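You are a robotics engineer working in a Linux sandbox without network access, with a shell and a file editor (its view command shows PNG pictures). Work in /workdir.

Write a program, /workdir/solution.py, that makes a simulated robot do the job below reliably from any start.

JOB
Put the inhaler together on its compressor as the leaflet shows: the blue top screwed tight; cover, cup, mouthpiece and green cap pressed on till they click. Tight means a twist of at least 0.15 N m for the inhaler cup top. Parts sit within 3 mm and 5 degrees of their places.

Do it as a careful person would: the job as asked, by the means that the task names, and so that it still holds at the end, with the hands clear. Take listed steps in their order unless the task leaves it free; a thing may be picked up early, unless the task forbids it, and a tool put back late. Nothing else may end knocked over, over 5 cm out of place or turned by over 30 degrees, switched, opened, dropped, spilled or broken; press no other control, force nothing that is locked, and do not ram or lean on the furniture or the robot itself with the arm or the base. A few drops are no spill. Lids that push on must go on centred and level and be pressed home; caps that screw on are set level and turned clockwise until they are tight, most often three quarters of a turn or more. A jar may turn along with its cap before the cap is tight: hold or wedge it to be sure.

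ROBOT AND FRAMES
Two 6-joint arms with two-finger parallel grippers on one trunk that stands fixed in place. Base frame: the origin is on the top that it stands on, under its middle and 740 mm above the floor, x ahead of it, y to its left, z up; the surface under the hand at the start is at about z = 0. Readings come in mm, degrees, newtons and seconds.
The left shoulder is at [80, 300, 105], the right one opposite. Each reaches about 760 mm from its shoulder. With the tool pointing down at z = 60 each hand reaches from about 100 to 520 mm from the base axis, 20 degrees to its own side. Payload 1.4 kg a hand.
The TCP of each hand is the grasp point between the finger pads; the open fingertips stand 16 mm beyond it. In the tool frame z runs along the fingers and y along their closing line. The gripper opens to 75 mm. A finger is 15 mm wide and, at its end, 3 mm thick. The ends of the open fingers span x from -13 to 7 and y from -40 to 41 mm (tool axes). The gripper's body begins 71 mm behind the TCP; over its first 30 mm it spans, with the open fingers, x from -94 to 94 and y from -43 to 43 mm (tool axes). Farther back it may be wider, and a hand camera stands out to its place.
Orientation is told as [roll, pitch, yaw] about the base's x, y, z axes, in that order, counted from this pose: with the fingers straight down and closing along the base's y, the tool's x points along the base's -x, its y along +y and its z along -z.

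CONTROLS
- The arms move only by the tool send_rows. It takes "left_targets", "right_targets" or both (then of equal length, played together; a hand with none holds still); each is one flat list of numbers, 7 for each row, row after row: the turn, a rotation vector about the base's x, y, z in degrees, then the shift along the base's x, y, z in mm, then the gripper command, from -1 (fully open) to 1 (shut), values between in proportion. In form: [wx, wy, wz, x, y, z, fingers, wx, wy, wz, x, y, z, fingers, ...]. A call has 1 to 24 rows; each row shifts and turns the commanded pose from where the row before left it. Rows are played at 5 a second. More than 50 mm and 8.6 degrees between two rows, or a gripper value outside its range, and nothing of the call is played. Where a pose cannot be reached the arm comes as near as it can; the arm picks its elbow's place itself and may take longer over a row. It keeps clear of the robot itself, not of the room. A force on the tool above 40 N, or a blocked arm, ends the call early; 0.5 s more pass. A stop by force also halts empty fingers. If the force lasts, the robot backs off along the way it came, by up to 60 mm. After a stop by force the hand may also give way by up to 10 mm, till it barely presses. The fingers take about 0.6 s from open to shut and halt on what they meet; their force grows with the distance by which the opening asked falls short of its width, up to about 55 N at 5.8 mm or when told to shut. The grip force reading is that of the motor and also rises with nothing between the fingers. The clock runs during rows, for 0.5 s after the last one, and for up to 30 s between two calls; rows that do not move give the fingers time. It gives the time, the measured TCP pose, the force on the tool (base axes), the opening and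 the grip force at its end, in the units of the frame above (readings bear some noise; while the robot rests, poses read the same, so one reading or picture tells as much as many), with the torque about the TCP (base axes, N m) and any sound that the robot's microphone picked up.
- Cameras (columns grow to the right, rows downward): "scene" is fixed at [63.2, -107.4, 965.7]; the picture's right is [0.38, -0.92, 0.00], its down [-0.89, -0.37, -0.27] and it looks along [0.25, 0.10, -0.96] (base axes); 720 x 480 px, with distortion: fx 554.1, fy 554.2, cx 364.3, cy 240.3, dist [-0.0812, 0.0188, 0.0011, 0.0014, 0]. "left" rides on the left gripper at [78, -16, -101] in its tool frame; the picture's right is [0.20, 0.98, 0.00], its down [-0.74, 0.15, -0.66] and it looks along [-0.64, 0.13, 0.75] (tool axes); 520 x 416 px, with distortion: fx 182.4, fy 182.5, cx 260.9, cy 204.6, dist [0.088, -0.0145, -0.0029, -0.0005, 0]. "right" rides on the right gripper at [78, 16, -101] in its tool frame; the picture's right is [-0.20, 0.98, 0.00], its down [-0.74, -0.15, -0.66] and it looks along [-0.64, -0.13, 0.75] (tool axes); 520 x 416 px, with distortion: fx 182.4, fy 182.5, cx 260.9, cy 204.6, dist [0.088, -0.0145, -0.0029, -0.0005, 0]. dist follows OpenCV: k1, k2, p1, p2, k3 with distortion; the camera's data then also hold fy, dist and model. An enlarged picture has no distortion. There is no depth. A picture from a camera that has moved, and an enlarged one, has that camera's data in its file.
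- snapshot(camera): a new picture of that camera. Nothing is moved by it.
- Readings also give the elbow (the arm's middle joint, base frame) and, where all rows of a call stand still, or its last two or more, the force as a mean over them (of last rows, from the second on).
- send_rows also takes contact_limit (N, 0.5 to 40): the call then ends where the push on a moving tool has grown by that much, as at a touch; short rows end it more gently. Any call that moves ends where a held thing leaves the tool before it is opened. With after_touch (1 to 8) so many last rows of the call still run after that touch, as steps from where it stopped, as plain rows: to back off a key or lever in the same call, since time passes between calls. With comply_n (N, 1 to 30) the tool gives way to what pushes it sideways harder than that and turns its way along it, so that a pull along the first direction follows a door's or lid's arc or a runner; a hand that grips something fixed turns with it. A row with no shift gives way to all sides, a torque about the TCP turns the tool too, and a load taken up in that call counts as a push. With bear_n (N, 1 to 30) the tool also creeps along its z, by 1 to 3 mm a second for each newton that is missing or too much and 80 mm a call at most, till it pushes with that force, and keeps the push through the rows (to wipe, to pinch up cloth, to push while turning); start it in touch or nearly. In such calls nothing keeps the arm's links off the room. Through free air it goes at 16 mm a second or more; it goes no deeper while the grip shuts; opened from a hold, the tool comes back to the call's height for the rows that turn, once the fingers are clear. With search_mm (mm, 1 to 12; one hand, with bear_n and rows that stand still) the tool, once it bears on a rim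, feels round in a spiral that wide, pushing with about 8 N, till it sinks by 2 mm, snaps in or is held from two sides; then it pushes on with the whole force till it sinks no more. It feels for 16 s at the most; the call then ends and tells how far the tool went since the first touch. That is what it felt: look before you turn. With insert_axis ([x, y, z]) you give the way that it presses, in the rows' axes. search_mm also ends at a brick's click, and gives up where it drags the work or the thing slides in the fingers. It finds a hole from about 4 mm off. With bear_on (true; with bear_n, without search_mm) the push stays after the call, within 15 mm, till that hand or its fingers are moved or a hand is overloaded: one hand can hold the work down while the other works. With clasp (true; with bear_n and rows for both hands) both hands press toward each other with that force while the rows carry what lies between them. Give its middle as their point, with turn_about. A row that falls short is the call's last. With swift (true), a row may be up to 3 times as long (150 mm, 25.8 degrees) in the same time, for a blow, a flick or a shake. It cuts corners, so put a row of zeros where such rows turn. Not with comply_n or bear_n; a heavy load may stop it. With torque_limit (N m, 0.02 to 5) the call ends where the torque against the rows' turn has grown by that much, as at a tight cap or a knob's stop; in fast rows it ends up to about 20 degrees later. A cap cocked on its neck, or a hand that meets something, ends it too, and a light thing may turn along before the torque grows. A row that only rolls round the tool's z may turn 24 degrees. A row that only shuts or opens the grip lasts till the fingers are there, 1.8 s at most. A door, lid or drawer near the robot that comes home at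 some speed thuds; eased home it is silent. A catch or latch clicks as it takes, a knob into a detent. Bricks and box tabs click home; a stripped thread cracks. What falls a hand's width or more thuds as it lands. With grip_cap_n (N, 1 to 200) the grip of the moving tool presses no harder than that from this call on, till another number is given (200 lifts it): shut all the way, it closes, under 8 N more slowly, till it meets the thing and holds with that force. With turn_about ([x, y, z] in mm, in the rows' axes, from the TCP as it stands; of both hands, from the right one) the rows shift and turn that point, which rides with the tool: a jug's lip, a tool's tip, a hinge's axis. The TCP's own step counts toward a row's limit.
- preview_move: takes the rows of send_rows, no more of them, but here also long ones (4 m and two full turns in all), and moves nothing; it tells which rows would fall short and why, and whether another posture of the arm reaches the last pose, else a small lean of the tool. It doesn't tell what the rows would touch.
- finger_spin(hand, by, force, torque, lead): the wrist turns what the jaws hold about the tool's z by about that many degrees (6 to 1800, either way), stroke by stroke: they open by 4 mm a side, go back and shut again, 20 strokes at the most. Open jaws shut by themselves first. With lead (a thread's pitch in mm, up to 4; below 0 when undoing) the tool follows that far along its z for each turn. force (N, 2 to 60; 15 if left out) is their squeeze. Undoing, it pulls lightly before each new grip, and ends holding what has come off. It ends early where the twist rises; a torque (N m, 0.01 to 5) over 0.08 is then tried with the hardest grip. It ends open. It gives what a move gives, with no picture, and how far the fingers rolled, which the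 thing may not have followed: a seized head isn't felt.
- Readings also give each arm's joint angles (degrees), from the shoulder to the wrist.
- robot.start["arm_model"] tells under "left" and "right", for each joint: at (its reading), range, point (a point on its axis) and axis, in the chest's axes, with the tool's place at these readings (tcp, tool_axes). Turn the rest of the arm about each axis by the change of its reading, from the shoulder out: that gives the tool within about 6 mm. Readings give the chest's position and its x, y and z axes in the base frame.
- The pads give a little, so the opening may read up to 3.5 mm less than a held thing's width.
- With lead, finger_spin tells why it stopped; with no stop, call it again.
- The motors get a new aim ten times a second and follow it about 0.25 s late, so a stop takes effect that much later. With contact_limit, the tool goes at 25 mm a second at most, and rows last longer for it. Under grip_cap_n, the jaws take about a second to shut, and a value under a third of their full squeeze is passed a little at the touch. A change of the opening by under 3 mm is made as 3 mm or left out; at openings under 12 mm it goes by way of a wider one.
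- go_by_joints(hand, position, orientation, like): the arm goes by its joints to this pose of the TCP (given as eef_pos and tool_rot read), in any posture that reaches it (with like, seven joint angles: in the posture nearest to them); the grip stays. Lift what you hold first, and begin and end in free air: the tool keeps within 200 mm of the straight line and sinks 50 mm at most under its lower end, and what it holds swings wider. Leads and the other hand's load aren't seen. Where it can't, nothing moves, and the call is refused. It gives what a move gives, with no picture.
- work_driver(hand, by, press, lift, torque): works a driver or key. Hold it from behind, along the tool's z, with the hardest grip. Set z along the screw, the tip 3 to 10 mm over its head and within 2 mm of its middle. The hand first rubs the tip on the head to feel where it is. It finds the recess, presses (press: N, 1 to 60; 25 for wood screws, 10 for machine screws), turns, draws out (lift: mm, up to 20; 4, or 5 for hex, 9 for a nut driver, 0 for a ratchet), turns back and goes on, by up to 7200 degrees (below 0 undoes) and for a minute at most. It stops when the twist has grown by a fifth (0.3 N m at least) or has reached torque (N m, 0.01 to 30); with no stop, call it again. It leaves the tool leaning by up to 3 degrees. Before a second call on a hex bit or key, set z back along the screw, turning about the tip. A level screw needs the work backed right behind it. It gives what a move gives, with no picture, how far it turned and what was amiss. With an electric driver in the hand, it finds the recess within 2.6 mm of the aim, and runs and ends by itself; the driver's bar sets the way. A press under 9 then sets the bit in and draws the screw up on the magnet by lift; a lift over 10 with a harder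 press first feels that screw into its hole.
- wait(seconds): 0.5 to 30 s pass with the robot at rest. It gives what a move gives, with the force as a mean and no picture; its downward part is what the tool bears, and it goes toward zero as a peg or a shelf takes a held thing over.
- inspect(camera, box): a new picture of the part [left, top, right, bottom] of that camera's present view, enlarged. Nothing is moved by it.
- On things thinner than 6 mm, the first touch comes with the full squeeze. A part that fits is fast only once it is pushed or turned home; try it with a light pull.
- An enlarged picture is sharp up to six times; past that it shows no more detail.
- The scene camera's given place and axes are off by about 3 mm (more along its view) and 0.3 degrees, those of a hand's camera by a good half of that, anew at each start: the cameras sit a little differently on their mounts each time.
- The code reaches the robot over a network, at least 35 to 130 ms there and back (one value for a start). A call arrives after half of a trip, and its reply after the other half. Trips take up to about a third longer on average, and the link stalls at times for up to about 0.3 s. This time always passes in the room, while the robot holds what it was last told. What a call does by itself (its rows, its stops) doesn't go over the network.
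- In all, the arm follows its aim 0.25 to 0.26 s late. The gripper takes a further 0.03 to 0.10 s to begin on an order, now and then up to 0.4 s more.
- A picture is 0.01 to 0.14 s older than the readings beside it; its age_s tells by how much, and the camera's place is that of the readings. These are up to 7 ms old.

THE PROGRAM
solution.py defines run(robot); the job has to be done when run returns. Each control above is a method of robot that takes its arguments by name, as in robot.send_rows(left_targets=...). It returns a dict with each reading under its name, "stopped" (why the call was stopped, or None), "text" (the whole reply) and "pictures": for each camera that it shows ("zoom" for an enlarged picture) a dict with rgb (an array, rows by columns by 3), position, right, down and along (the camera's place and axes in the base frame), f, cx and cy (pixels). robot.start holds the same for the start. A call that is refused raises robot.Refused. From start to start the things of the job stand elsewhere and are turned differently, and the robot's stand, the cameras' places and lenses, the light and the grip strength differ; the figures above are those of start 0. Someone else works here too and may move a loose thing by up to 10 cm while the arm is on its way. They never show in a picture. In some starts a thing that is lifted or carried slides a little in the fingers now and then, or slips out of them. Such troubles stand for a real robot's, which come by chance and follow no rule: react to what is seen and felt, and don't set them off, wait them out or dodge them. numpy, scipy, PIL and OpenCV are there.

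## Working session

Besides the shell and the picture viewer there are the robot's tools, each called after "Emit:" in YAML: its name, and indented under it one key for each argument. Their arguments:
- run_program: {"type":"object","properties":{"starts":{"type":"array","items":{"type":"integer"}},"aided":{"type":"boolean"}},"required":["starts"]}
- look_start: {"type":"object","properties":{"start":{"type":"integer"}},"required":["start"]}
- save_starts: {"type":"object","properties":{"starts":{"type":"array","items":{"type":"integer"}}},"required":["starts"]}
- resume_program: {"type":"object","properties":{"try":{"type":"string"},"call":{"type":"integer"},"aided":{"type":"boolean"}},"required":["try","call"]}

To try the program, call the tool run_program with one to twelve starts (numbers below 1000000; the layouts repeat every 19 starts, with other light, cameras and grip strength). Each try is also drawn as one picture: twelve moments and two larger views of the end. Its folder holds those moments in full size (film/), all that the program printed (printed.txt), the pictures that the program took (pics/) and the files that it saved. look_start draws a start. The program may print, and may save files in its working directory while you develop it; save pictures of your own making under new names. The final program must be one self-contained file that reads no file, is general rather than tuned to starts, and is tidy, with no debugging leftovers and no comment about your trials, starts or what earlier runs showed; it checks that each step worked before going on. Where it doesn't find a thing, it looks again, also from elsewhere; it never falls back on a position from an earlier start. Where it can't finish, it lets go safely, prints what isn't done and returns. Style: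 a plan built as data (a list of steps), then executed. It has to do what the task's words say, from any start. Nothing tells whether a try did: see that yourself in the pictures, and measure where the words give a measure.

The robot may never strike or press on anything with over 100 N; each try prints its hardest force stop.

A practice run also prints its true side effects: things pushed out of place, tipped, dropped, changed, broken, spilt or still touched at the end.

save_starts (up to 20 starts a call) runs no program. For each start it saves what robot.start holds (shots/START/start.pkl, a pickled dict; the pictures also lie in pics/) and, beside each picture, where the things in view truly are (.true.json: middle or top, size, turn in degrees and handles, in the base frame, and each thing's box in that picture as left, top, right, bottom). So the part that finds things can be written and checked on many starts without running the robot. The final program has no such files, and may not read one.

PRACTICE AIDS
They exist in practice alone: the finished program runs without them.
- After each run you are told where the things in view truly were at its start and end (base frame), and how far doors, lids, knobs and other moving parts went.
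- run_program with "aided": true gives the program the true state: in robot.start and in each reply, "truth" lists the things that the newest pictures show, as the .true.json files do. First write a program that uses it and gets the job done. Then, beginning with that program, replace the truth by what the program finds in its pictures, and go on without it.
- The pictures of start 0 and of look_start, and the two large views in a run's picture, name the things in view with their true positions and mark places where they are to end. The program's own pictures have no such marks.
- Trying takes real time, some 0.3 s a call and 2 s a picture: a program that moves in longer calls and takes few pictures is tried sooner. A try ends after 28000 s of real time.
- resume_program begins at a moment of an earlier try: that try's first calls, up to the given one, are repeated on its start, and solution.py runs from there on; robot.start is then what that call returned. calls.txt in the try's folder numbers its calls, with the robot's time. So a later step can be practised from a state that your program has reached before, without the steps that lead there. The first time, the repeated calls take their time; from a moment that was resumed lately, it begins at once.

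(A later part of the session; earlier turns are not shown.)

```bash
cd /workdir && cat src/job.py
```

```text
# ---------------------------------------------------------------- the steps

Held = namedtuple("Held", "name grip width hold seated")
LOOKOUTS = ((70, 12, (290, 340, 140)), (0, 15, (290, 290, 150)), (-35, 20, (260, 170, 160)), (-80, 25, (320, 170, 170)))
ASIDES = np.array([(0, 0), (0, 0), (0, 0), (1.8, 0), (-1.8, 0), (0, 1.8), (0, -1.8), (0, 0), (3.5, 0), (-3.5, 0)])
TRIES, TIGHT = 8, 0.25


class Job:
    def __init__(self, robot):
        self.rig, self.world = Rig(robot), World()
        self.eyes, self.arms = Eyes(self.rig, self.world), list(self.rig.arms.values())
        self.clicks, self.asides = 0, None

    # moving about and searching

    def parkings(self, arm):
        """The posture out of the way that hides least from the scene camera, and one that shows the rest."""
        postures = [np.r_[swivel, PARKED[arm.hand][1:]] for swivel in range(-110, 1, 5)]
        eye = self.eyes.lenses["scene"].eye
        hidden = np.array([robot_screen(arm.hand, q)[0].hides(eye, WORK_AREA) for q in postures])
        best = np.argmin(hidden.mean(1) + [abs(q[0] + 70) / 8000 for q in postures])
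        return postures[best], postures[np.argmin((hidden * (0.1 + hidden[best])).sum(1))]

    def travel(self, arm, goal):
        arm.go(route(self.world, arm, goal), pace=1.1 if arm.held else 1.4)
        arm.take_aim()

    def park(self, arm, choice=0):
        goal = self.parkings(arm)[choice]
        if np.abs(arm.q - goal).max() > 5:
            self.travel(arm, goal)

    def get_ready(self):
        for arm in self.arms:
            arm.take_aim()
            arm.go([arm.joints_at(shifted(arm.tool, (-60, 0, 20))), self.parkings(arm)[0]], pace=1.4)

    def vantages(self):
        """Cameras to look from, each brought into place as it is asked for."""
        for choice in (0, 1):
            for arm in self.arms:
                self.park(arm, choice)
            yield "scene"
        for arm in self.arms:
            s = SIDE[arm.hand]
            for yaw, lean, (x, y, z) in LOOKOUTS:
                q = arm.joints_at(pose(tool_axes(yaw * s, lean), (x, y * s, z)))
                if np.min(clearance(self.world, arm, q[None], arm.width)) > 20:
                    self.travel(arm, q)
                    yield arm.hand
            self.park(arm)

    def search(self, *names):
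        def missing():
            return [name for name in names if name not in self.world.places or name in self.world.doubted]

        if missing():
            for camera in self.vantages():
                self.eyes.survey(camera, missing())
                if not missing():
                    return
            raise Setback("not found: " + ", ".join(missing()))

    # handling a part

    def reach_for(self, arm, tool, width):
        self.park(self.rig.arms[OTHER[arm.hand]])
        arm.width = min(75.0, width)
        self.travel(arm, arm.joints_at(backed(tool, STANDOFF)))

    def grasp(self, name, planner):
        """Shut the fingers on a part in the way that a planner finds best."""
        part, world = PARTS[name], self.world
        for _ in range(4):
            self.search(name)
            move = planner(world, self.arms, name)
            arm, was = move.arm, move.start
            world.put(name, was)
            self.reach_for(arm, move.pick, move.width + part.play + 12)
            if self.eyes.check_part(arm, name) and np.all(np.less(gap(was, world.righted(name)), (10, 10))):
                break
        else:
            raise Setback(f"the {name} keeps eluding the hand")
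        place, seated = world.righted(name), world.on_seat(name)
        pick = place @ inv(was) @ move.pick
        arm.width = move.width + part.play
        arm.go(arm.line(backed(pick, STANDOFF * 0.6), pick), pace=0.6)
        arm.trim(np.zeros(3), pick[:3, 3], 0.8)
        grip = pose((inv(move.pick) @ was)[:3, :3], apply(inv(arm.tool), place[:3, 3]))
        del world.places[name]
        world.handled[name] += 1
        arm.fingers(0.0, part.squeeze)
        widths = np.unique(HOLDS(name).widths)
        arm.held = Held(name, grip, widths[np.argmin(np.abs(widths - 1.2 - arm.read("opening")))], move.hold, seated)
        arm.check_hold()
        return move

    def take(self, name):
        """Pick a part up in a way that brings it nearer to its seat."""
        move = self.grasp(name, plan_move)
        arm = move.arm
        arm.go(arm.line(shifted(arm.tool, UP * lift_for(self.world, name, move.start))), pace=0.7)
        arm.held = arm.held._replace(seated=False)
        self.eyes.check_grip(arm)
        return move

    def let_go(self, arm):
        """Open the fingers and draw the hand back. A part that is left on its seat is looked at."""
        held, arm.held = arm.held, None
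        self.world.put(held.name, arm.tool @ held.grip)
        self.world.doubted.add(held.name)
        arm.fingers(held.width + PARTS[held.name].play)
        arm.go(arm.line(backed(arm.tool, STANDOFF)), pace=0.7)
        if held.seated:
            self.eyes.check_seat(arm, held.name)

    def set_down(self, arm, goal):
        self.travel(arm, arm.joints_at(shifted(goal @ inv(arm.held.grip), UP * 25)))
        self.eyes.get_bearings(arm)
        self.eyes.check_grip(arm)
        arm.follow(arm.line(shifted(goal @ inv(arm.held.grip), -UP * 1.5)), pace=0.4)
        name = arm.held.name
        self.let_go(arm)
        self.world.put(name, goal)

    def line_up(self, arm, goal):
        """Hold the part just over the rim of its seat, where a dip of the shoulder will lead it in."""
        name, part = arm.held.name, PARTS[arm.held.name]
        rim = goal[:3, 3] + UP * (part.sink - 1)
        for _ in range(5):
            self.eyes.sight_seat(arm, name)
            held, origin = arm.tool @ arm.held.grip, arm.held.grip[:3, 3]
            slant = arm.rates(origin)[1] / arm.rates(origin)[1, 2]
            over, askew = held[2, 3] - goal[2, 3], gap(held, goal)[1] > 1.6
            miss = math.dist(held[:3, 3], rim + slant * (held[2, 3] - rim[2]))
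            if miss < 0.6 and over < part.sink + 7.5 and not askew:
                return
            height = part.sink + 4 if miss < 3 and over < part.clear + 9 else part.clear + 6
            wanted = pose(goal[:3, :3], rim + slant * (goal[2, 3] + height - rim[2]))
            if askew or gap(held, wanted)[0] > 3.5:
                arm.go(arm.line(wanted @ inv(arm.held.grip)), pace=0.5)
            arm.trim(origin, wanted[:3, 3], 0.45)
        if miss > 3 or math.hypot(*(apply(arm.tool, origin) - wanted[:3, 3])[:2]) > 1.5:
            raise Setback(f"the {name} can't be lined up")

    def settle(self, arm, goal):
        """Lower a part that is lined up, stirring it where it catches. Gives whether it went in."""
        part, origin = PARTS[arm.held.name], arm.held.grip[:3, 3]

        def height():
            return (apply(arm.tool, origin) - goal[:3, 3])[2]

        bottom = max(part.sink - 10.0, 0.0)
        entered = part.rise + 3 if part.stroke else (part.sink + bottom - 1) / 2
        arm.dip(origin, height() - bottom)
        for sideways in (0.7, 1.4, 2.2):
            if height() > entered:
                arm.stir(origin, sideways, 5.0 * part.clicks)
        if height() > entered:
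            return False
        arm.follow(arm.line(shifted(goal @ inv(arm.held.grip), UP * part.rise * 0.3)), pace=0.3)
        return part.clicks or height() < part.rise + 3

    def lower(self, arm, goal):
        """Look at the seat from above, then lower the part onto it. Where it lands on a rim, try a little aside."""
        name, part = arm.held.name, PARTS[arm.held.name]
        tool, low = goal @ inv(arm.held.grip), part.clear + HOVER
        heights = np.linspace(np.clip(DECK + 55 - camera_height(tool), low, 90), low, 5)
        postures = arm.joints_at(shifted(tool, np.outer(heights, UP)))
        self.travel(arm, postures[np.argmax(np.minimum(joint_room(postures), 3.0))])
        ahead = unit((goal[:3, 3] - apply(arm.tool, self.eyes.mounts[arm.hand][:3, 3])) * (1, 1, 0))
        for _ in range(3):
            tried = shifted(goal, next(self.asides) @ np.array([ahead, np.cross(UP, ahead)]))
            self.line_up(arm, tried)
            if self.settle(arm, tried):
                arm.held = arm.held._replace(seated=True)
                return
            arm.follow(arm.line(shifted(tried @ inv(arm.held.grip), UP * (part.sink + 5))), pace=0.5)
        arm.doubt = arm.doubt + 2 * DRIFT
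        raise Setback(f"the {name} doesn't go onto its seat")

    def insert(self, name):
        """Take a part, change the hold on the way if need be, and lower it onto its seat."""
        for _ in range(5):
            move = plan_move(self.world, self.arms, name) if any(arm.held for arm in self.arms) else self.take(name)
            if move.final:
                self.lower(move.arm, move.goal)
                return move
            self.set_down(move.arm, move.goal)
        raise Setback(f"no good hold on the {name}")

    def face(self, name):
        """Take hold of a part that stands on its seat, and turn it till it faces the right way."""
        axis = self.world.seat(name)[:3, 3]
        for _ in range(5):
            move = self.grasp(name, plan_turn)
            arm, sweep = move.arm, move.sweep
            for _ in range(0 if PARTS[name].round else 5):
                arm.follow(arm.arc(arm.tool, axis, sweep), pace=0.8, torque_limit=TIGHT)
                self.eyes.sight_seat(arm, name)
                sweep = self.world.yaw_left(name, arm.tool @ arm.held.grip)
                if abs(sweep) < 1 or not move.final:
                    break
            if abs(sweep) < 2.5:
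                return arm
            self.let_go(arm)
        raise Setback(f"the {name} doesn't turn")

    def press(self, arm):
        """Push the held part straight down, harder and harder till it clicks."""
        clicks, origin = self.rig.clicks, arm.held.grip[:3, 3]
        height = apply(arm.tool, origin)[2] - self.world.seat(arm.held.name)[2, 3]
        arm.follow(arm.line(shifted(arm.tool, -UP * max(height, 1.0))), pace=0.3)
        eased, lead = arm.aim, lead_for(arm.hand, arm.q, -UP, apply(arm.told, origin))
        for force in range(6, 28, 3):
            if self.rig.clicks == clicks:
                arm.play(np.linspace(arm.aim, eased + lead * force, 4)[[1, 2, 3, 3]])
            if self.rig.clicks == clicks and force in (21, 24):
                arm.stir(origin, 2.0, 0.0)
        arm.play(np.linspace(arm.aim, eased, 6)[[1, 2, 3, 4, 5, 5]])

    def stroke(self, arm, first, axis, sweep, push=0.0):
        """Turn the tool clockwise about an upright axis, till the twist rises at the most. Gives the way it took."""
        way = arm.arc(first, axis, sweep)
        try:
            arm.follow(way[1:], pace=1.2, lead=lead_for(arm.hand, way[-1], -UP * push), torque_limit=TIGHT)
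        except Setback:
            arm.follow(arm.line(turned(arm.tool, -UP * 7.0, axis)), pace=0.4)
        return way[:1 + np.argmin(np.linalg.norm(way - arm.q, axis=1))]

    def twist_released(self, arm, axis, width):
        """Open the fingers. The twist that leaves the arm is the one that the part had borne."""
        def twist():
            return (arm.read("ft_torque") + np.cross(arm.tool[:3, 3] - axis, arm.read("contact_force")) / 1000)[2]

        borne = twist()
        arm.play([arm.aim], width)
        arm.play([arm.aim] * 3)
        return borne - twist()

    # the three ways to fit a part; each takes up the work where an earlier attempt left it

    def set_in(self, name):
        if not self.world.is_home(name):
            self.let_go(self.insert(name).arm)

    def press_on(self, name):
        """A part that has to face a certain way is set on loosely, then taken anew from above."""
        part, world = PARTS[name], self.world
        if self.rig.clicks > self.clicks and world.is_home(name):
            return
        arm = None if world.stands(name, part.sink - 1.5) else self.insert(name).arm
        if arm and not part.round:
            self.let_go(arm)
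        if not (arm and arm.held):
            arm = self.face(name)
        self.press(arm)
        self.let_go(arm)
        if self.rig.clicks <= self.clicks:
            raise Setback(f"the {name} doesn't click")

    def screw_on(self, name):
        """Start the thread, then turn stroke by stroke. The grip slips before anything else can give."""
        part, world = PARTS[name], self.world
        axis = world.seat(name)[:3, 3]
        if not world.stands(name, part.rise + 3):
            move = self.insert(name)
            first = shifted(move.goal @ inv(move.arm.held.grip), UP * part.rise * 0.3)
            self.stroke(move.arm, first, axis, part.stroke, push=2.0)
            self.let_go(move.arm)
        for squeeze in (20.0, 20.0, 26.0, 32.0):
            move = plan_turn(world, self.arms, name)
            arm, width, rise = move.arm, move.width + part.play, move.start[2, 3] - axis[2]
            lowest = shifted(move.pick, -UP * rise)
            self.reach_for(arm, move.pick, width + 6)
            self.eyes.check_seat(arm, name)
            arm.width = width
            arm.go(arm.line(move.pick), pace=0.7)
            for _ in range(int(rise / PITCH * 360 / move.sweep) + 3):
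                arm.fingers(0.0, squeeze)
                rise = max(0.0, rise - PITCH * move.sweep / 360)
                way = self.stroke(arm, shifted(lowest, UP * rise), axis, move.sweep)
                twist = self.twist_released(arm, axis, width)
                arm.go(way[::-1], pace=1.5)
                if twist > TIGHT:
                    break
            arm.go(arm.line(backed(arm.tool, STANDOFF)), pace=0.7)
            self.eyes.check_seat(arm, name)
            if twist > TIGHT and world.is_home(name):
                return
        raise Setback(f"the {name} doesn't get tight")

    # checking and trying again

    def recover(self):
        """Get the hands clear after a setback. A part that is on its seat is left there, another stays in the hand."""
        for arm in self.arms:
            with contextlib.suppress(Setback):
                if arm.held and arm.held.seated:
                    self.let_go(arm)
                elif arm.held:
                    arm.check_hold()
            with contextlib.suppress(Setback):
                if not arm.held:
                    arm.fingers(max(arm.width, arm.read("opening") + 10, 30))
                if np.min(clearance(self.world, arm, arm.q[None], arm.width)) < 25:
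                    arm.go(arm.line(shifted(arm.tool, UP * 30) if arm.held else backed(arm.tool, 30)), pace=0.6)

    def carry_out(self, name, action):
        """One step of the plan: do it, check it, and try again after a setback."""
        self.clicks, self.asides = self.rig.clicks, itertools.cycle(ASIDES)
        for attempt in range(TRIES):
            try:
                self.search("compressor", *([] if any(arm.held for arm in self.arms) else [name]))
                action(self, name)
                if not self.world.is_home(name):
                    raise Setback(f"the {name} isn't home")
                self.world.fitted.append(name)
                self.world.put(name, self.world.seat(name))
                return
            except Setback as setback:
                print(f"{name}: {setback}; trying again")
                self.recover()
                if attempt % 3 == 2:
                    self.put_aside()
        raise Setback(f"the {name} could not be fitted")

    def put_aside(self):
        """Set down what a hand still holds."""
        for arm in self.arms:
            with contextlib.suppress(Setback):
                if arm.held:
                    self.set_down(arm, plan_move(self.world, self.arms, arm.held.name, set_aside=True).goal)

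    def stand_down(self):
        self.put_aside()
        for arm in self.arms:
            with contextlib.suppress(Setback):
                self.park(arm)


PLAN = [
    ("filter", Job.set_in),
    ("cover", Job.press_on),
    ("cup", Job.press_on),
    ("cone", Job.set_in),
    ("top", Job.screw_on),
    ("mouthpiece", Job.press_on),
    ("cap", Job.press_on),
]


def run(robot):
    job = Job(robot)
    try:
        job.get_ready()
        with contextlib.suppress(Setback):
            job.search("compressor", *PARTS)
        for name, action in PLAN:
            job.carry_out(name, action)
    except Setback as setback:
        print(f"Stopped: {setback}.")
    job.stand_down()
    left = [name for name, _ in PLAN if name not in job.world.fitted]
    print("Not fitted: " + ", ".join(left) if left else "The inhaler is put together.")
```

```bash
cd /workdir && cat src/eyes.py src/find.py
```

```text
# ---------------------------------------------------------------- looking

FOUND = 0.45
FINDING_ORDER = ("cone", "cap", "top", "filter", "mouthpiece", "cover", "cup")
WORK_AREA = corners(range(125, 500, 25), range(-425, 426, 25), (20, 70))


def robot_screen(hand, q, width=75.0):
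    T, joints, _ = chain(hand, q)
    middles = np.vstack([hand_middles(hand, T, width), LINK_BALLS[:, :6] @ joints, FOOT[hand], FOOT[hand] - 60 * UP])
    return Balls(np.column_stack([middles, np.r_[HAND_BALLS[hand][:, 3], LINK_BALLS[:, 6], 50, 45]])), np.eye(4)


def around(point, reach):
    return point + corners(*[(-reach, reach)] * 3)


def nearest_turn(P, like):
    """A round part's pose, turned about its own axis to be most like another."""
    return pose(swing(like[:3, 2], P[:3, 2]) @ like[:3, :3], P[:3, 3])


class Eyes:
    """Takes pictures, and from them keeps the world and the arms' errors up to date."""

    def __init__(self, rig, world):
        self.rig, self.world = rig, world
        self.lenses = {camera: View(pic) for camera, pic in rig.robot.start["pictures"].items()}
        self.casts = {camera: np.zeros(3, np.float32) for camera in self.lenses}
        self.mounts = {hand: inv(arm.told) @ self.lenses[hand].told for hand, arm in rig.arms.items()}

    def view(self, camera, points=None):
        """A new picture, enlarged on some points if they are given."""
        lens = self.place(camera, self.lenses[camera])
        view = View(self.rig.picture(camera, None if points is None else lens.box(points)), self.casts[camera])
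        if camera in SIDE:
            self.rig.arms[camera].told = view.told @ inv(self.mounts[camera])
        return self.place(camera, view)

    def place(self, camera, view):
        """Give a view its best known pose, and the parts of the robot that stand before it."""
        arms = self.rig.arms
        view.T = arms[camera].tool @ self.mounts[camera] if camera in arms else self.lenses[camera].T
        view.screens = [(hand_shape(arm.read("opening")), arm.tool) for arm in arms.values()]
        view.screens += [robot_screen(hand, arm.q, arm.read("opening")) for hand, arm in arms.items() if hand != camera]
        return view

    def obstacles(self, skip=()):
        """What may hide an edge: the things that stand about, and those in the hands."""
        held = [(SHAPES[arm.held.name], arm.tool @ arm.held.grip) for arm in self.rig.arms.values()
                if arm.held and arm.held.name not in skip]
        return self.world.things(skip=(*skip, "board", "leaflet", "plates")) + held

    def balance(self, camera, view):
        cast = colour_cast(view, self.world)
        self.casts[camera] = self.casts[camera] + cast
        view.features -= cast

    def correct(self, arm, items, others, pivot, noise, enough=0.4, sign=-1.0):
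        """Learn an arm's error from things that its camera sees (sign -1), or that it holds (sign 1)."""
        rates = np.vstack([joint_rates(arm.hand, arm.q, pivot), np.eye(3, 6)]).T
        sight = np.r_[unit(pivot - items[0][0].eye), 0, 0, 0]
        noise = np.diag(np.repeat(noise, 3)) ** 2 + np.outer(sight, sight) * (0.005 * math.dist(pivot, items[0][0].eye)) ** 2
        spread = rates @ arm.doubt @ rates.T + noise
        sizes, ways = np.linalg.eigh(spread)
        starts = corners(*[(0, -1.4, 1.4) if k >= 4 and size > 45 else [0] for k, size in enumerate(sizes)])
        result = max((fit(items, (ways * np.sqrt(sizes)).T, pivot, others, 3, start) for start in starts),
                     key=lambda result: result.evidence)
        if result.support < enough or result.count < 25:
            return False
        gain = arm.doubt @ rates.T @ np.linalg.inv(spread)
        arm.error = arm.error + sign * gain @ np.r_[apply(result.move, pivot) - pivot, turn_of(result.move[:3, :3])]
        arm.doubt = arm.doubt - gain @ (spread - result.spread) @ gain.T
        return True

    def get_bearings(self, arm):
        """A wide picture from the hand, set right by the things in it."""
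        world, view = self.world, self.view(arm.hand)
        loose = [name for name in ("board", *PARTS) if name in world.places and name not in (*world.fitted, "cup")]
        items = [(view, SHAPES[name], world.places[name], 1.0 if name == "board" else 0.5) for name in loose]
        items += assembly_items([view], world, world.places["compressor"]) if "compressor" in world.places else []
        others = self.obstacles(skip=(*loose, "compressor", *world.fitted))
        for _ in range(2):
            if self.correct(arm, items, others, apply(arm.tool, (0, 0, STANDOFF)), (1.2, 0.3)):
                break
            arm.doubt = arm.doubt + 3 * DRIFT
        self.balance(arm.hand, self.place(arm.hand, view))
        return view

    def sight_assembly(self, arm, name, points):
        """Set an arm right by the compressor, with a close picture of some points. Gives that picture."""
        world = self.world
        views = [self.get_bearings(arm), self.view(arm.hand, points())]
        if arm.held:
            self.check_grip(arm, views[1])
        items = assembly_items(views, world, world.places["compressor"])
        pivot = world.seat(name)[:3, 3] + UP * PARTS[name].sink
        if not self.correct(arm, items, self.obstacles(skip=("compressor", *world.fitted)), pivot, (0.2, 0.2), 0.3):
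            world.doubted.add("compressor")
            raise Setback("the compressor isn't where it was")
        return self.place(arm.hand, views[1])

    def overview(self, points):
        """The scene camera's picture of the compressor and some points, set right by the compressor; or None."""
        T = self.world.places["compressor"]
        view = self.view("scene", np.vstack([apply(T, corners((-88, 88), (-58, 58), [DECK])), points]))
        result = fit(assembly_items([view], self.world, T), motions_of(np.diag([2, 2, 0.3]), [UP]), T[:3, 3],
                     self.obstacles(skip=("compressor", *self.world.fitted)))
        view.T = inv(result.move) @ view.T
        return view if result.support > 0.55 and result.count > 40 else None

    def sight_seat(self, arm, name):
        """Bring the known places of a held part and of its seat into agreement with the pictures."""
        def held():
            return apply(arm.tool @ arm.held.grip, PARTS[name].points)

        self.sight_assembly(arm, name, lambda: np.vstack([held(), around(self.world.seat(name)[:3, 3], 18)]))
        view = self.overview(held())
        if view and view.sees(held()).mean() > 0.5:
            T = arm.tool @ arm.held.grip
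            self.correct(arm, [(view, SHAPES[name], T, 1.0)], self.obstacles(skip=(name,)), T[:3, 3], (0.6, 0.8), sign=1.0)

    def check_grip(self, arm, view=None):
        """See how the part sits between the fingers; it may have slid."""
        name, part = arm.held.name, PARTS[arm.held.name]
        arm.check_hold()
        view = view or self.view(arm.hand, apply(arm.tool @ arm.held.grip, part.points * 1.3))
        tool = arm.tool
        T, (x, y, z) = tool @ arm.held.grip, tool[:3, :3].T
        results = []
        for slide in (1.0, 3.0):
            turns = [x * 1.2, y * 5.0 * slide, z * 1.2] + ([] if part.round else [T[:3, 2] * 4.0])
            results.append(fit([(view, part.shape, T, 1.0)], motions_of([x * 2.2 * slide, y * 1.2, z * 2.2 * slide], turns),
                               tool[:3, 3], self.obstacles(skip=(name,))))
        result = results[1] if results[1].support > results[0].support + 0.07 else results[0]
        if result.support > 0.25:
            arm.held = arm.held._replace(grip=inv(tool) @ result.move @ T)

    def check_part(self, arm, name):
        """Look closely at a part that the hand is about to take; False if it isn't where it was."""
        if self.world.on_seat(name):
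            self.check_seat(arm, name)
            return True
        self.get_bearings(arm)
        part, T = PARTS[name], self.world.places[name]
        spot = apply(T, part.shape.centre)
        sighting = recognise(self.view(arm.hand, around(spot, part.shape.radius)), self.world, name, spot, [T], 20.0)
        if sighting.score < FOUND:
            del self.world.places[name]
            return False
        found = max((sighting.T @ flip for flip in part.flips), key=lambda P: P[:3, 2] @ T[:3, 2])
        self.world.put(name, nearest_turn(found, T) if part.round else found)
        return True

    def find_on_seat(self, view, name):
        """Look for a part on its seat or just above it."""
        part, seat, best = PARTS[name], self.world.seat(name), Sighting(None, 0.25)
        motions = motions_of(np.diag([1.0, 1.0, 2.5]), list(np.eye(3)[:2] * 3.0) + ([] if part.round else [UP * 6.0]))
        if part.round:
            seats = [seat]
        elif self.world.on_seat(name):
            seats = [pose(levelled(self.world.places[name])[:3, :3], seat[:3, 3])]
        else:
            seats = seat @ TURNS
        for T, rise in itertools.product(seats, np.arange(0, part.sink + 1, 5.0)):
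            T = shifted(T, UP * rise)
            result = fit([(view, part.shape, T, 1.0)], motions, T[:3, 3], self.obstacles(skip=(name,)))
            score = result.support * min(1.0, result.count / 20) - 0.003 * rise
            best = max(best, Sighting(result.move @ T, score), key=lambda s: s.score)
        return best

    def check_seat(self, arm, name):
        """Look how a part that has been let go sits on the compressor."""
        points = apply(self.world.seat(name), PARTS[name].points)
        view = self.sight_assembly(arm, name, lambda: np.vstack([points - UP * 12, points + UP * 12]))
        sighting = self.find_on_seat(view, name)
        if sighting.T is None:
            self.world.places.pop(name, None)
            raise Setback(f"the {name} isn't on its seat")
        T = self.world.places.get(name, sighting.T)
        self.world.put(name, nearest_turn(sighting.T, T) if PARTS[name].round else sighting.T)

    def survey(self, camera, names):
        """Look for things from where a camera stands."""
        world, arm = self.world, self.rig.arms.get(camera)
        wide = self.get_bearings(arm) if arm and "board" in world.places else self.view(camera)
        if "board" not in world.places:
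            found = find_board(wide)
            if not found:
                return
            world.put("board", found[0])
            self.lenses[camera].T = wide.T = found[1] @ wide.T
            self.balance(camera, wide)
        if "compressor" in names:
            self.find_compressor(camera, wide)
        if "compressor" in world.places:
            if "leaflet" not in world.places:
                world.put("leaflet", find_leaflet(wide, world))
            for name in [name for name in FINDING_ORDER if name in names]:
                self.find_part(camera, wide, name)

    def find_compressor(self, camera, wide):
        world, fits = self.world, []
        guesses = [T for name, T in world.places.items() if name == "compressor"] + compressor_guesses(wide)
        for middle in guesses[:1 + ("compressor" in world.places)]:
            view = self.view(camera, apply(middle, corners((-110, 110), (-80, 80), (0, 90 + 15 * len(world.fitted)))))
            for T in guesses:
                result = fit(assembly_items([view], world, T), motions_of(np.diag([4, 4, 0.5]), [UP * 3]), T[:3, 3])
                T = levelled(result.move @ T)
                fits.append((result, T, view.sees(apply(T, corners((SOCKET, SPIGOT), (-10, 10), [DECK + 5]))).all()))
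        most = max(result.count for result, _, _ in fits) + 1
        score, T, whole = max(((result.support * min(1.0, 0.3 + result.count / most), T, whole)
                               for result, T, whole in fits), key=lambda f: f[0])
        if score > 0.5 and whole:
            world.put("compressor", T)

    def find_part(self, camera, wide, name):
        world, best = self.world, Sighting(None, FOUND)
        if name in world.handled:
            sighting = self.find_on_seat(self.view(camera, around(world.seat(name)[:3, 3] + UP * 20, 42)), name)
            best = max(best, sighting._replace(score=sighting.score + 0.1), key=lambda s: s.score)
        for height in (20.0, DECK + 12) if name in world.handled else (20.0,):
            for spot in part_spots(wide, world, name, height):
                if best.score < 0.58:
                    best = max(best, recognise(self.view(camera, around(spot, 42)), world, name, spot), key=lambda s: s.score)
        if best.T is not None:
            world.put(name, best.T)


# ---------------------------------------------------------------- finding things

CELL = 2.5
TABLE_GRID = np.stack(np.meshgrid(np.arange(40.0, 620.0, CELL), np.arange(-540.0, 540.0, CELL), indexing="ij"), -1)


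def from_above(view, z, things=()):
    """The picture's colours laid out on the table's grid at a height, and where it shows that grid."""
    points = np.dstack([TABLE_GRID, np.full(TABLE_GRID.shape[:2], z)])
    coarse = points[::2, ::2]
    seen = view.sees(coarse.reshape(-1, 3), things, 3.0).reshape(coarse.shape[:2])
    return view.sample(view.project(points)), np.kron(seen, np.ones((2, 2), np.float32))


def peaks(score, count, apart):
    """Value, row and column of the highest places of a map."""
    score, found = score.astype(np.float32), []
    for _ in range(count):
        _, value, _, (column, row) = cv2.minMaxLoc(score)
        found.append((value, row, column))
        cv2.circle(score, (column, row), apart, -1e9, -1)
    return found


def best_places(layers, stencil, reach, yaws, count=1):
    """Level poses where maps agree best with a stencil, which gives each map's weights at points of its own frame."""
    n = int(reach / CELL)
    offsets = np.stack(np.meshgrid(*[np.arange(-n, n + 1) * CELL] * 2, indexing="ij"), -1)
    found = []
    for yaw in yaws:
        weights = stencil(*np.moveaxis(offsets @ spin(2, yaw)[:2, :2], -1, 0))
        score = sum(cv2.filter2D(np.float32(layer), -1, np.float32(w), borderType=cv2.BORDER_CONSTANT)
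                    for layer, w in zip(layers, weights))
        found += [(value, pose(spin(2, yaw), (*TABLE_GRID[i, j], 0))) for value, i, j in peaks(score, min(count, 2), 16)]
    best = []
    for _, T in sorted(found, key=lambda f: -f[0]):
        if len(best) < count and all(np.any(np.greater(gap(T, B), (25, 25))) for B in best):
            best.append(T)
    return best


def within(x, y, half):
    return (np.abs(x) < half[0]) & (np.abs(y) < half[1])


def share(mask):
    return mask / mask.sum()


def levelled(T):
    return pose(spin(2, bearing(T[:3, 0])), T[:3, 3] * (1, 1, 0))


def find_board(view):
    """The board's pose and the move that brings the view into agreement with its being level, or None."""
    colours, seen = from_above(view, BOARD_TOP)
    mat = (likeness(colours, MAT * (1, 1, 1.4, 1.4)) - 0.4) * seen
    T, = best_places([mat], lambda x, y: [2.0 * within(x, y, MAT_HALF) - within(x, y, MAT_HALF + 25)], 330,
                     np.arange(-110, -69, 2.0))
    rough = 1.0 if view.eye[2] > 400 else 3.0
    result = fit([(view, SHAPES["board"], T, 1.0)], motions_of(np.eye(3) * 4 * rough, np.diag([0.3, 0.3, 0.8]) * rough),
                 T[:3, 3], searches=3)
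    if result.support < 0.45 or result.count < 50:
        return None
    found = result.move @ T
    return levelled(found), levelled(found) @ inv(found)


def colour_cast(view, world):
    points = apply(world.places["board"], corners(range(-240, 241, 12), range(-112, 113, 12), [BOARD_TOP]))
    colours = view.sample(view.project(points)[None])[0]
    colours = colours[view.sees(points) & (likeness(colours, MAT * (1, 1, 1.5, 1.5)) > 0.4)]
    return np.float32([0, *(np.median(colours[:, 1:], 0) - MAT[:2])]) if len(colours) > 20 else np.zeros(3, np.float32)


def compressor_guesses(view):
    def stencil(x, y):
        disc = np.hypot(x - SPIGOT, y) < 21
        return [share(within(x, y, (78, 48)) & ~disc) - 0.4 * share(within(x, y, (102, 72)) & ~within(x, y, (86, 56))),
                0.6 * share(disc) - 0.6 * share((np.hypot(x - SPIGOT, y) < 36) & ~disc)]

    colours, seen = from_above(view, DECK)
    return best_places([likeness(colours, WHITE) * seen, likeness(colours, PALE_BLUE) * seen], stencil, 126,
                       range(0, 360, 8), 6)


def assembly_items(views, world, T):
    """What to fit for the compressor at T with the parts that are on it."""
    members = [("compressor", T, 1.0)] + [(name, T @ PARTS[name].seat, 0.2 if SHAPES[name].clear else 0.6)
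                                          for name in world.fitted if name not in ("filter", "cone")]
    return [(view, SHAPES[name], P, weight) for view in views for name, P, weight in members]


def find_leaflet(view, world):
    """The pose of the leaflet's lower edge: where the table's colour gives way to white behind the board."""
    colours, seen = from_above(view, 1.0, world.things(skip=("board", "leaflet")))
    behind = apply(inv(world.places["board"]), np.dstack([TABLE_GRID, 0 * seen]))[..., 1] - BOARD_HALF[1]
    white = (likeness(colours, WHITE * (1, 1, 1.3, 1.3)) - 0.4) * seen * (behind > 4)
    return best_places([white], lambda x, y: [np.sign(y) * within(x, y, (210, 20))], 225, np.arange(-104, -75, 1.5))[0]


def part_spots(view, world, name, height=20.0, count=3):
    """Places on the table, or on the compressor, that look most like a part by colour and size."""
    part = PARTS[name]
    colours, seen = from_above(view, height, world.things(skip=("board", "peg", name)))
    if height > DECK:
        seen *= world.room(np.dstack([TABLE_GRID, 0 * seen + DECK - 3]), skip=(name,)) < 8
    alike = np.float32(likeness(colours, part.shape.colour) * seen)
    size = min(band[0] for band in part.bands) / CELL
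    near, far = (cv2.GaussianBlur(alike, (0, 0), size * k) for k in (0.6, 3.0))
    return [np.array([*TABLE_GRID[i, j], height]) for value, i, j in peaks(near - far, count, 16) if value > 0.12]


def silhouette(view, shape, T, scale, size):
    mask = np.zeros(size, np.uint8)
    for piece in shape.pieces:
        outline = cv2.convexHull(np.float32((view.project(apply(T, piece)) + 0.5) * scale - 0.5))
        cv2.fillConvexPoly(mask, np.rint(outline * 8).astype(np.int32), 1, shift=3)
    return mask


def fit_resting(view, world, name, T, loose=2.0):
    """Fit a part that lies on the table or the board. Across the board's edge it may lean."""
    part = PARTS[name]
    middle = apply(T, part.shape.centre)
    inside = world.inside_board(apply(T, part.points))
    astride = inside.min() < 2 and inside.max() > -2 or middle[2] > DECK
    upright = abs(T[2, 2]) > 0.7
    turns = list(np.eye(3)[:2] * (7.0 if astride else 0.7))
    if not (upright and part.round):
        turns += [UP * 2.5 * loose] + ([] if part.round or upright else [T[:3, 2] * 3.0])
    motions = motions_of(np.diag([loose, loose, 2.5 if astride else 1.0]), turns)
    return fit([(view, part.shape, T, 1.0)], motions, middle, world.things(skip=(name,)))


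Sighting = namedtuple("Sighting", "T score")


def recognise(view, world, name, spot, guesses=(), reach=30.0):
    """Try a part near a spot in all the ways it can rest; the best of them, with a score from 0 to 1."""
    part = PARTS[name]
    scale = min(1.0, np.linalg.norm(spot - view.eye) / view.f[0] / 0.9)
    alike = cv2.resize(np.float32(likeness(view.features, part.shape.colour)), None, fx=scale, fy=scale,
                       interpolation=cv2.INTER_AREA)
    pixels = (np.indices(alike.shape)[::-1].reshape(2, -1).T + 0.5) / scale - 0.5
    on_level = view.on_level(pixels, spot[2])
    seen = view.sees(on_level, world.things(skip=(name, "board", "peg"))).reshape(alike.shape)
    alike = np.where(seen, alike, np.float32(0.3))
    allowed = (np.linalg.norm(on_level - spot, axis=1) < reach).reshape(alike.shape)

    def stencil(T):
        inner = silhouette(view, part.shape, T, scale, alike.shape)
        band = cv2.dilate(inner, np.ones((9, 9), np.uint8)) - inner
        return np.float32(inner / max(inner.sum(), 1) - 0.7 * band / max(band.sum(), 1))

    starts = [(T, 1.0) for T in guesses]
    for R, height, likely in part.rests:
        tries = []
        for yaw in range(0, 360, 360 if part.round and abs(R[2, 2]) > 0.99 else 12):
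            T = pose(spin(2, yaw) @ R, UP * (height + world.level(spot)))
            T = shifted(T, (spot - apply(T, part.shape.centre)) * (1, 1, 0))
            middle = apply(T, part.shape.centre)
            weights = stencil(T)
            anchor = np.rint((view.project(middle) + 0.5) * scale - 0.5).astype(int)
            x, y, w, h = cv2.boundingRect(np.uint8(weights != 0))
            if not (x <= anchor[0] < x + w and y <= anchor[1] < y + h):
                continue
            score = cv2.filter2D(alike, -1, weights[y:y + h, x:x + w], anchor=tuple((anchor - (x, y)).tolist()))
            value, row, column = peaks(np.where(allowed, score, -1), 1, 1)[0]
            uv = view.project(middle) + ((column, row) - anchor) / scale
            lift = world.level(view.on_level(uv, middle[2])) - world.level(spot)
            tries.append((value, shifted(T, view.on_level(uv, middle[2] + lift) - middle)))
        kept = []
        for _, T in sorted(tries, key=lambda t: -t[0]):
            if len(kept) < (4 if part.shape.clear else 2) and all(gap(T, K)[1] > 30 for K in kept):
                kept.append(T)
        starts += [(T, likely) for T in kept]
        if kept and R[2, 2] > 0.99 and abs(world.inside_board(kept[0][:3, 3])) < part.shape.radius:
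            starts.append((turned(kept[0], np.cross(UP, world.off_board(spot)) * 16, apply(kept[0], part.shape.centre)), likely))
    best = Sighting(None, 0.0)
    for T, likely in starts:
        result = fit_resting(view, world, name, T)
        T = result.move @ T
        points = apply(T, part.points)
        shown = view.sees(points, world.things(skip=(name, "board", "peg"))).mean()
        score = 0.7 * result.support + 0.4 * np.sum(alike * stencil(T)) - 0.08 * (1 - likely)
        score *= min(1.0, 0.3 + shown)
        if score > best.score:
            best = Sighting(T, score)
    return best
```

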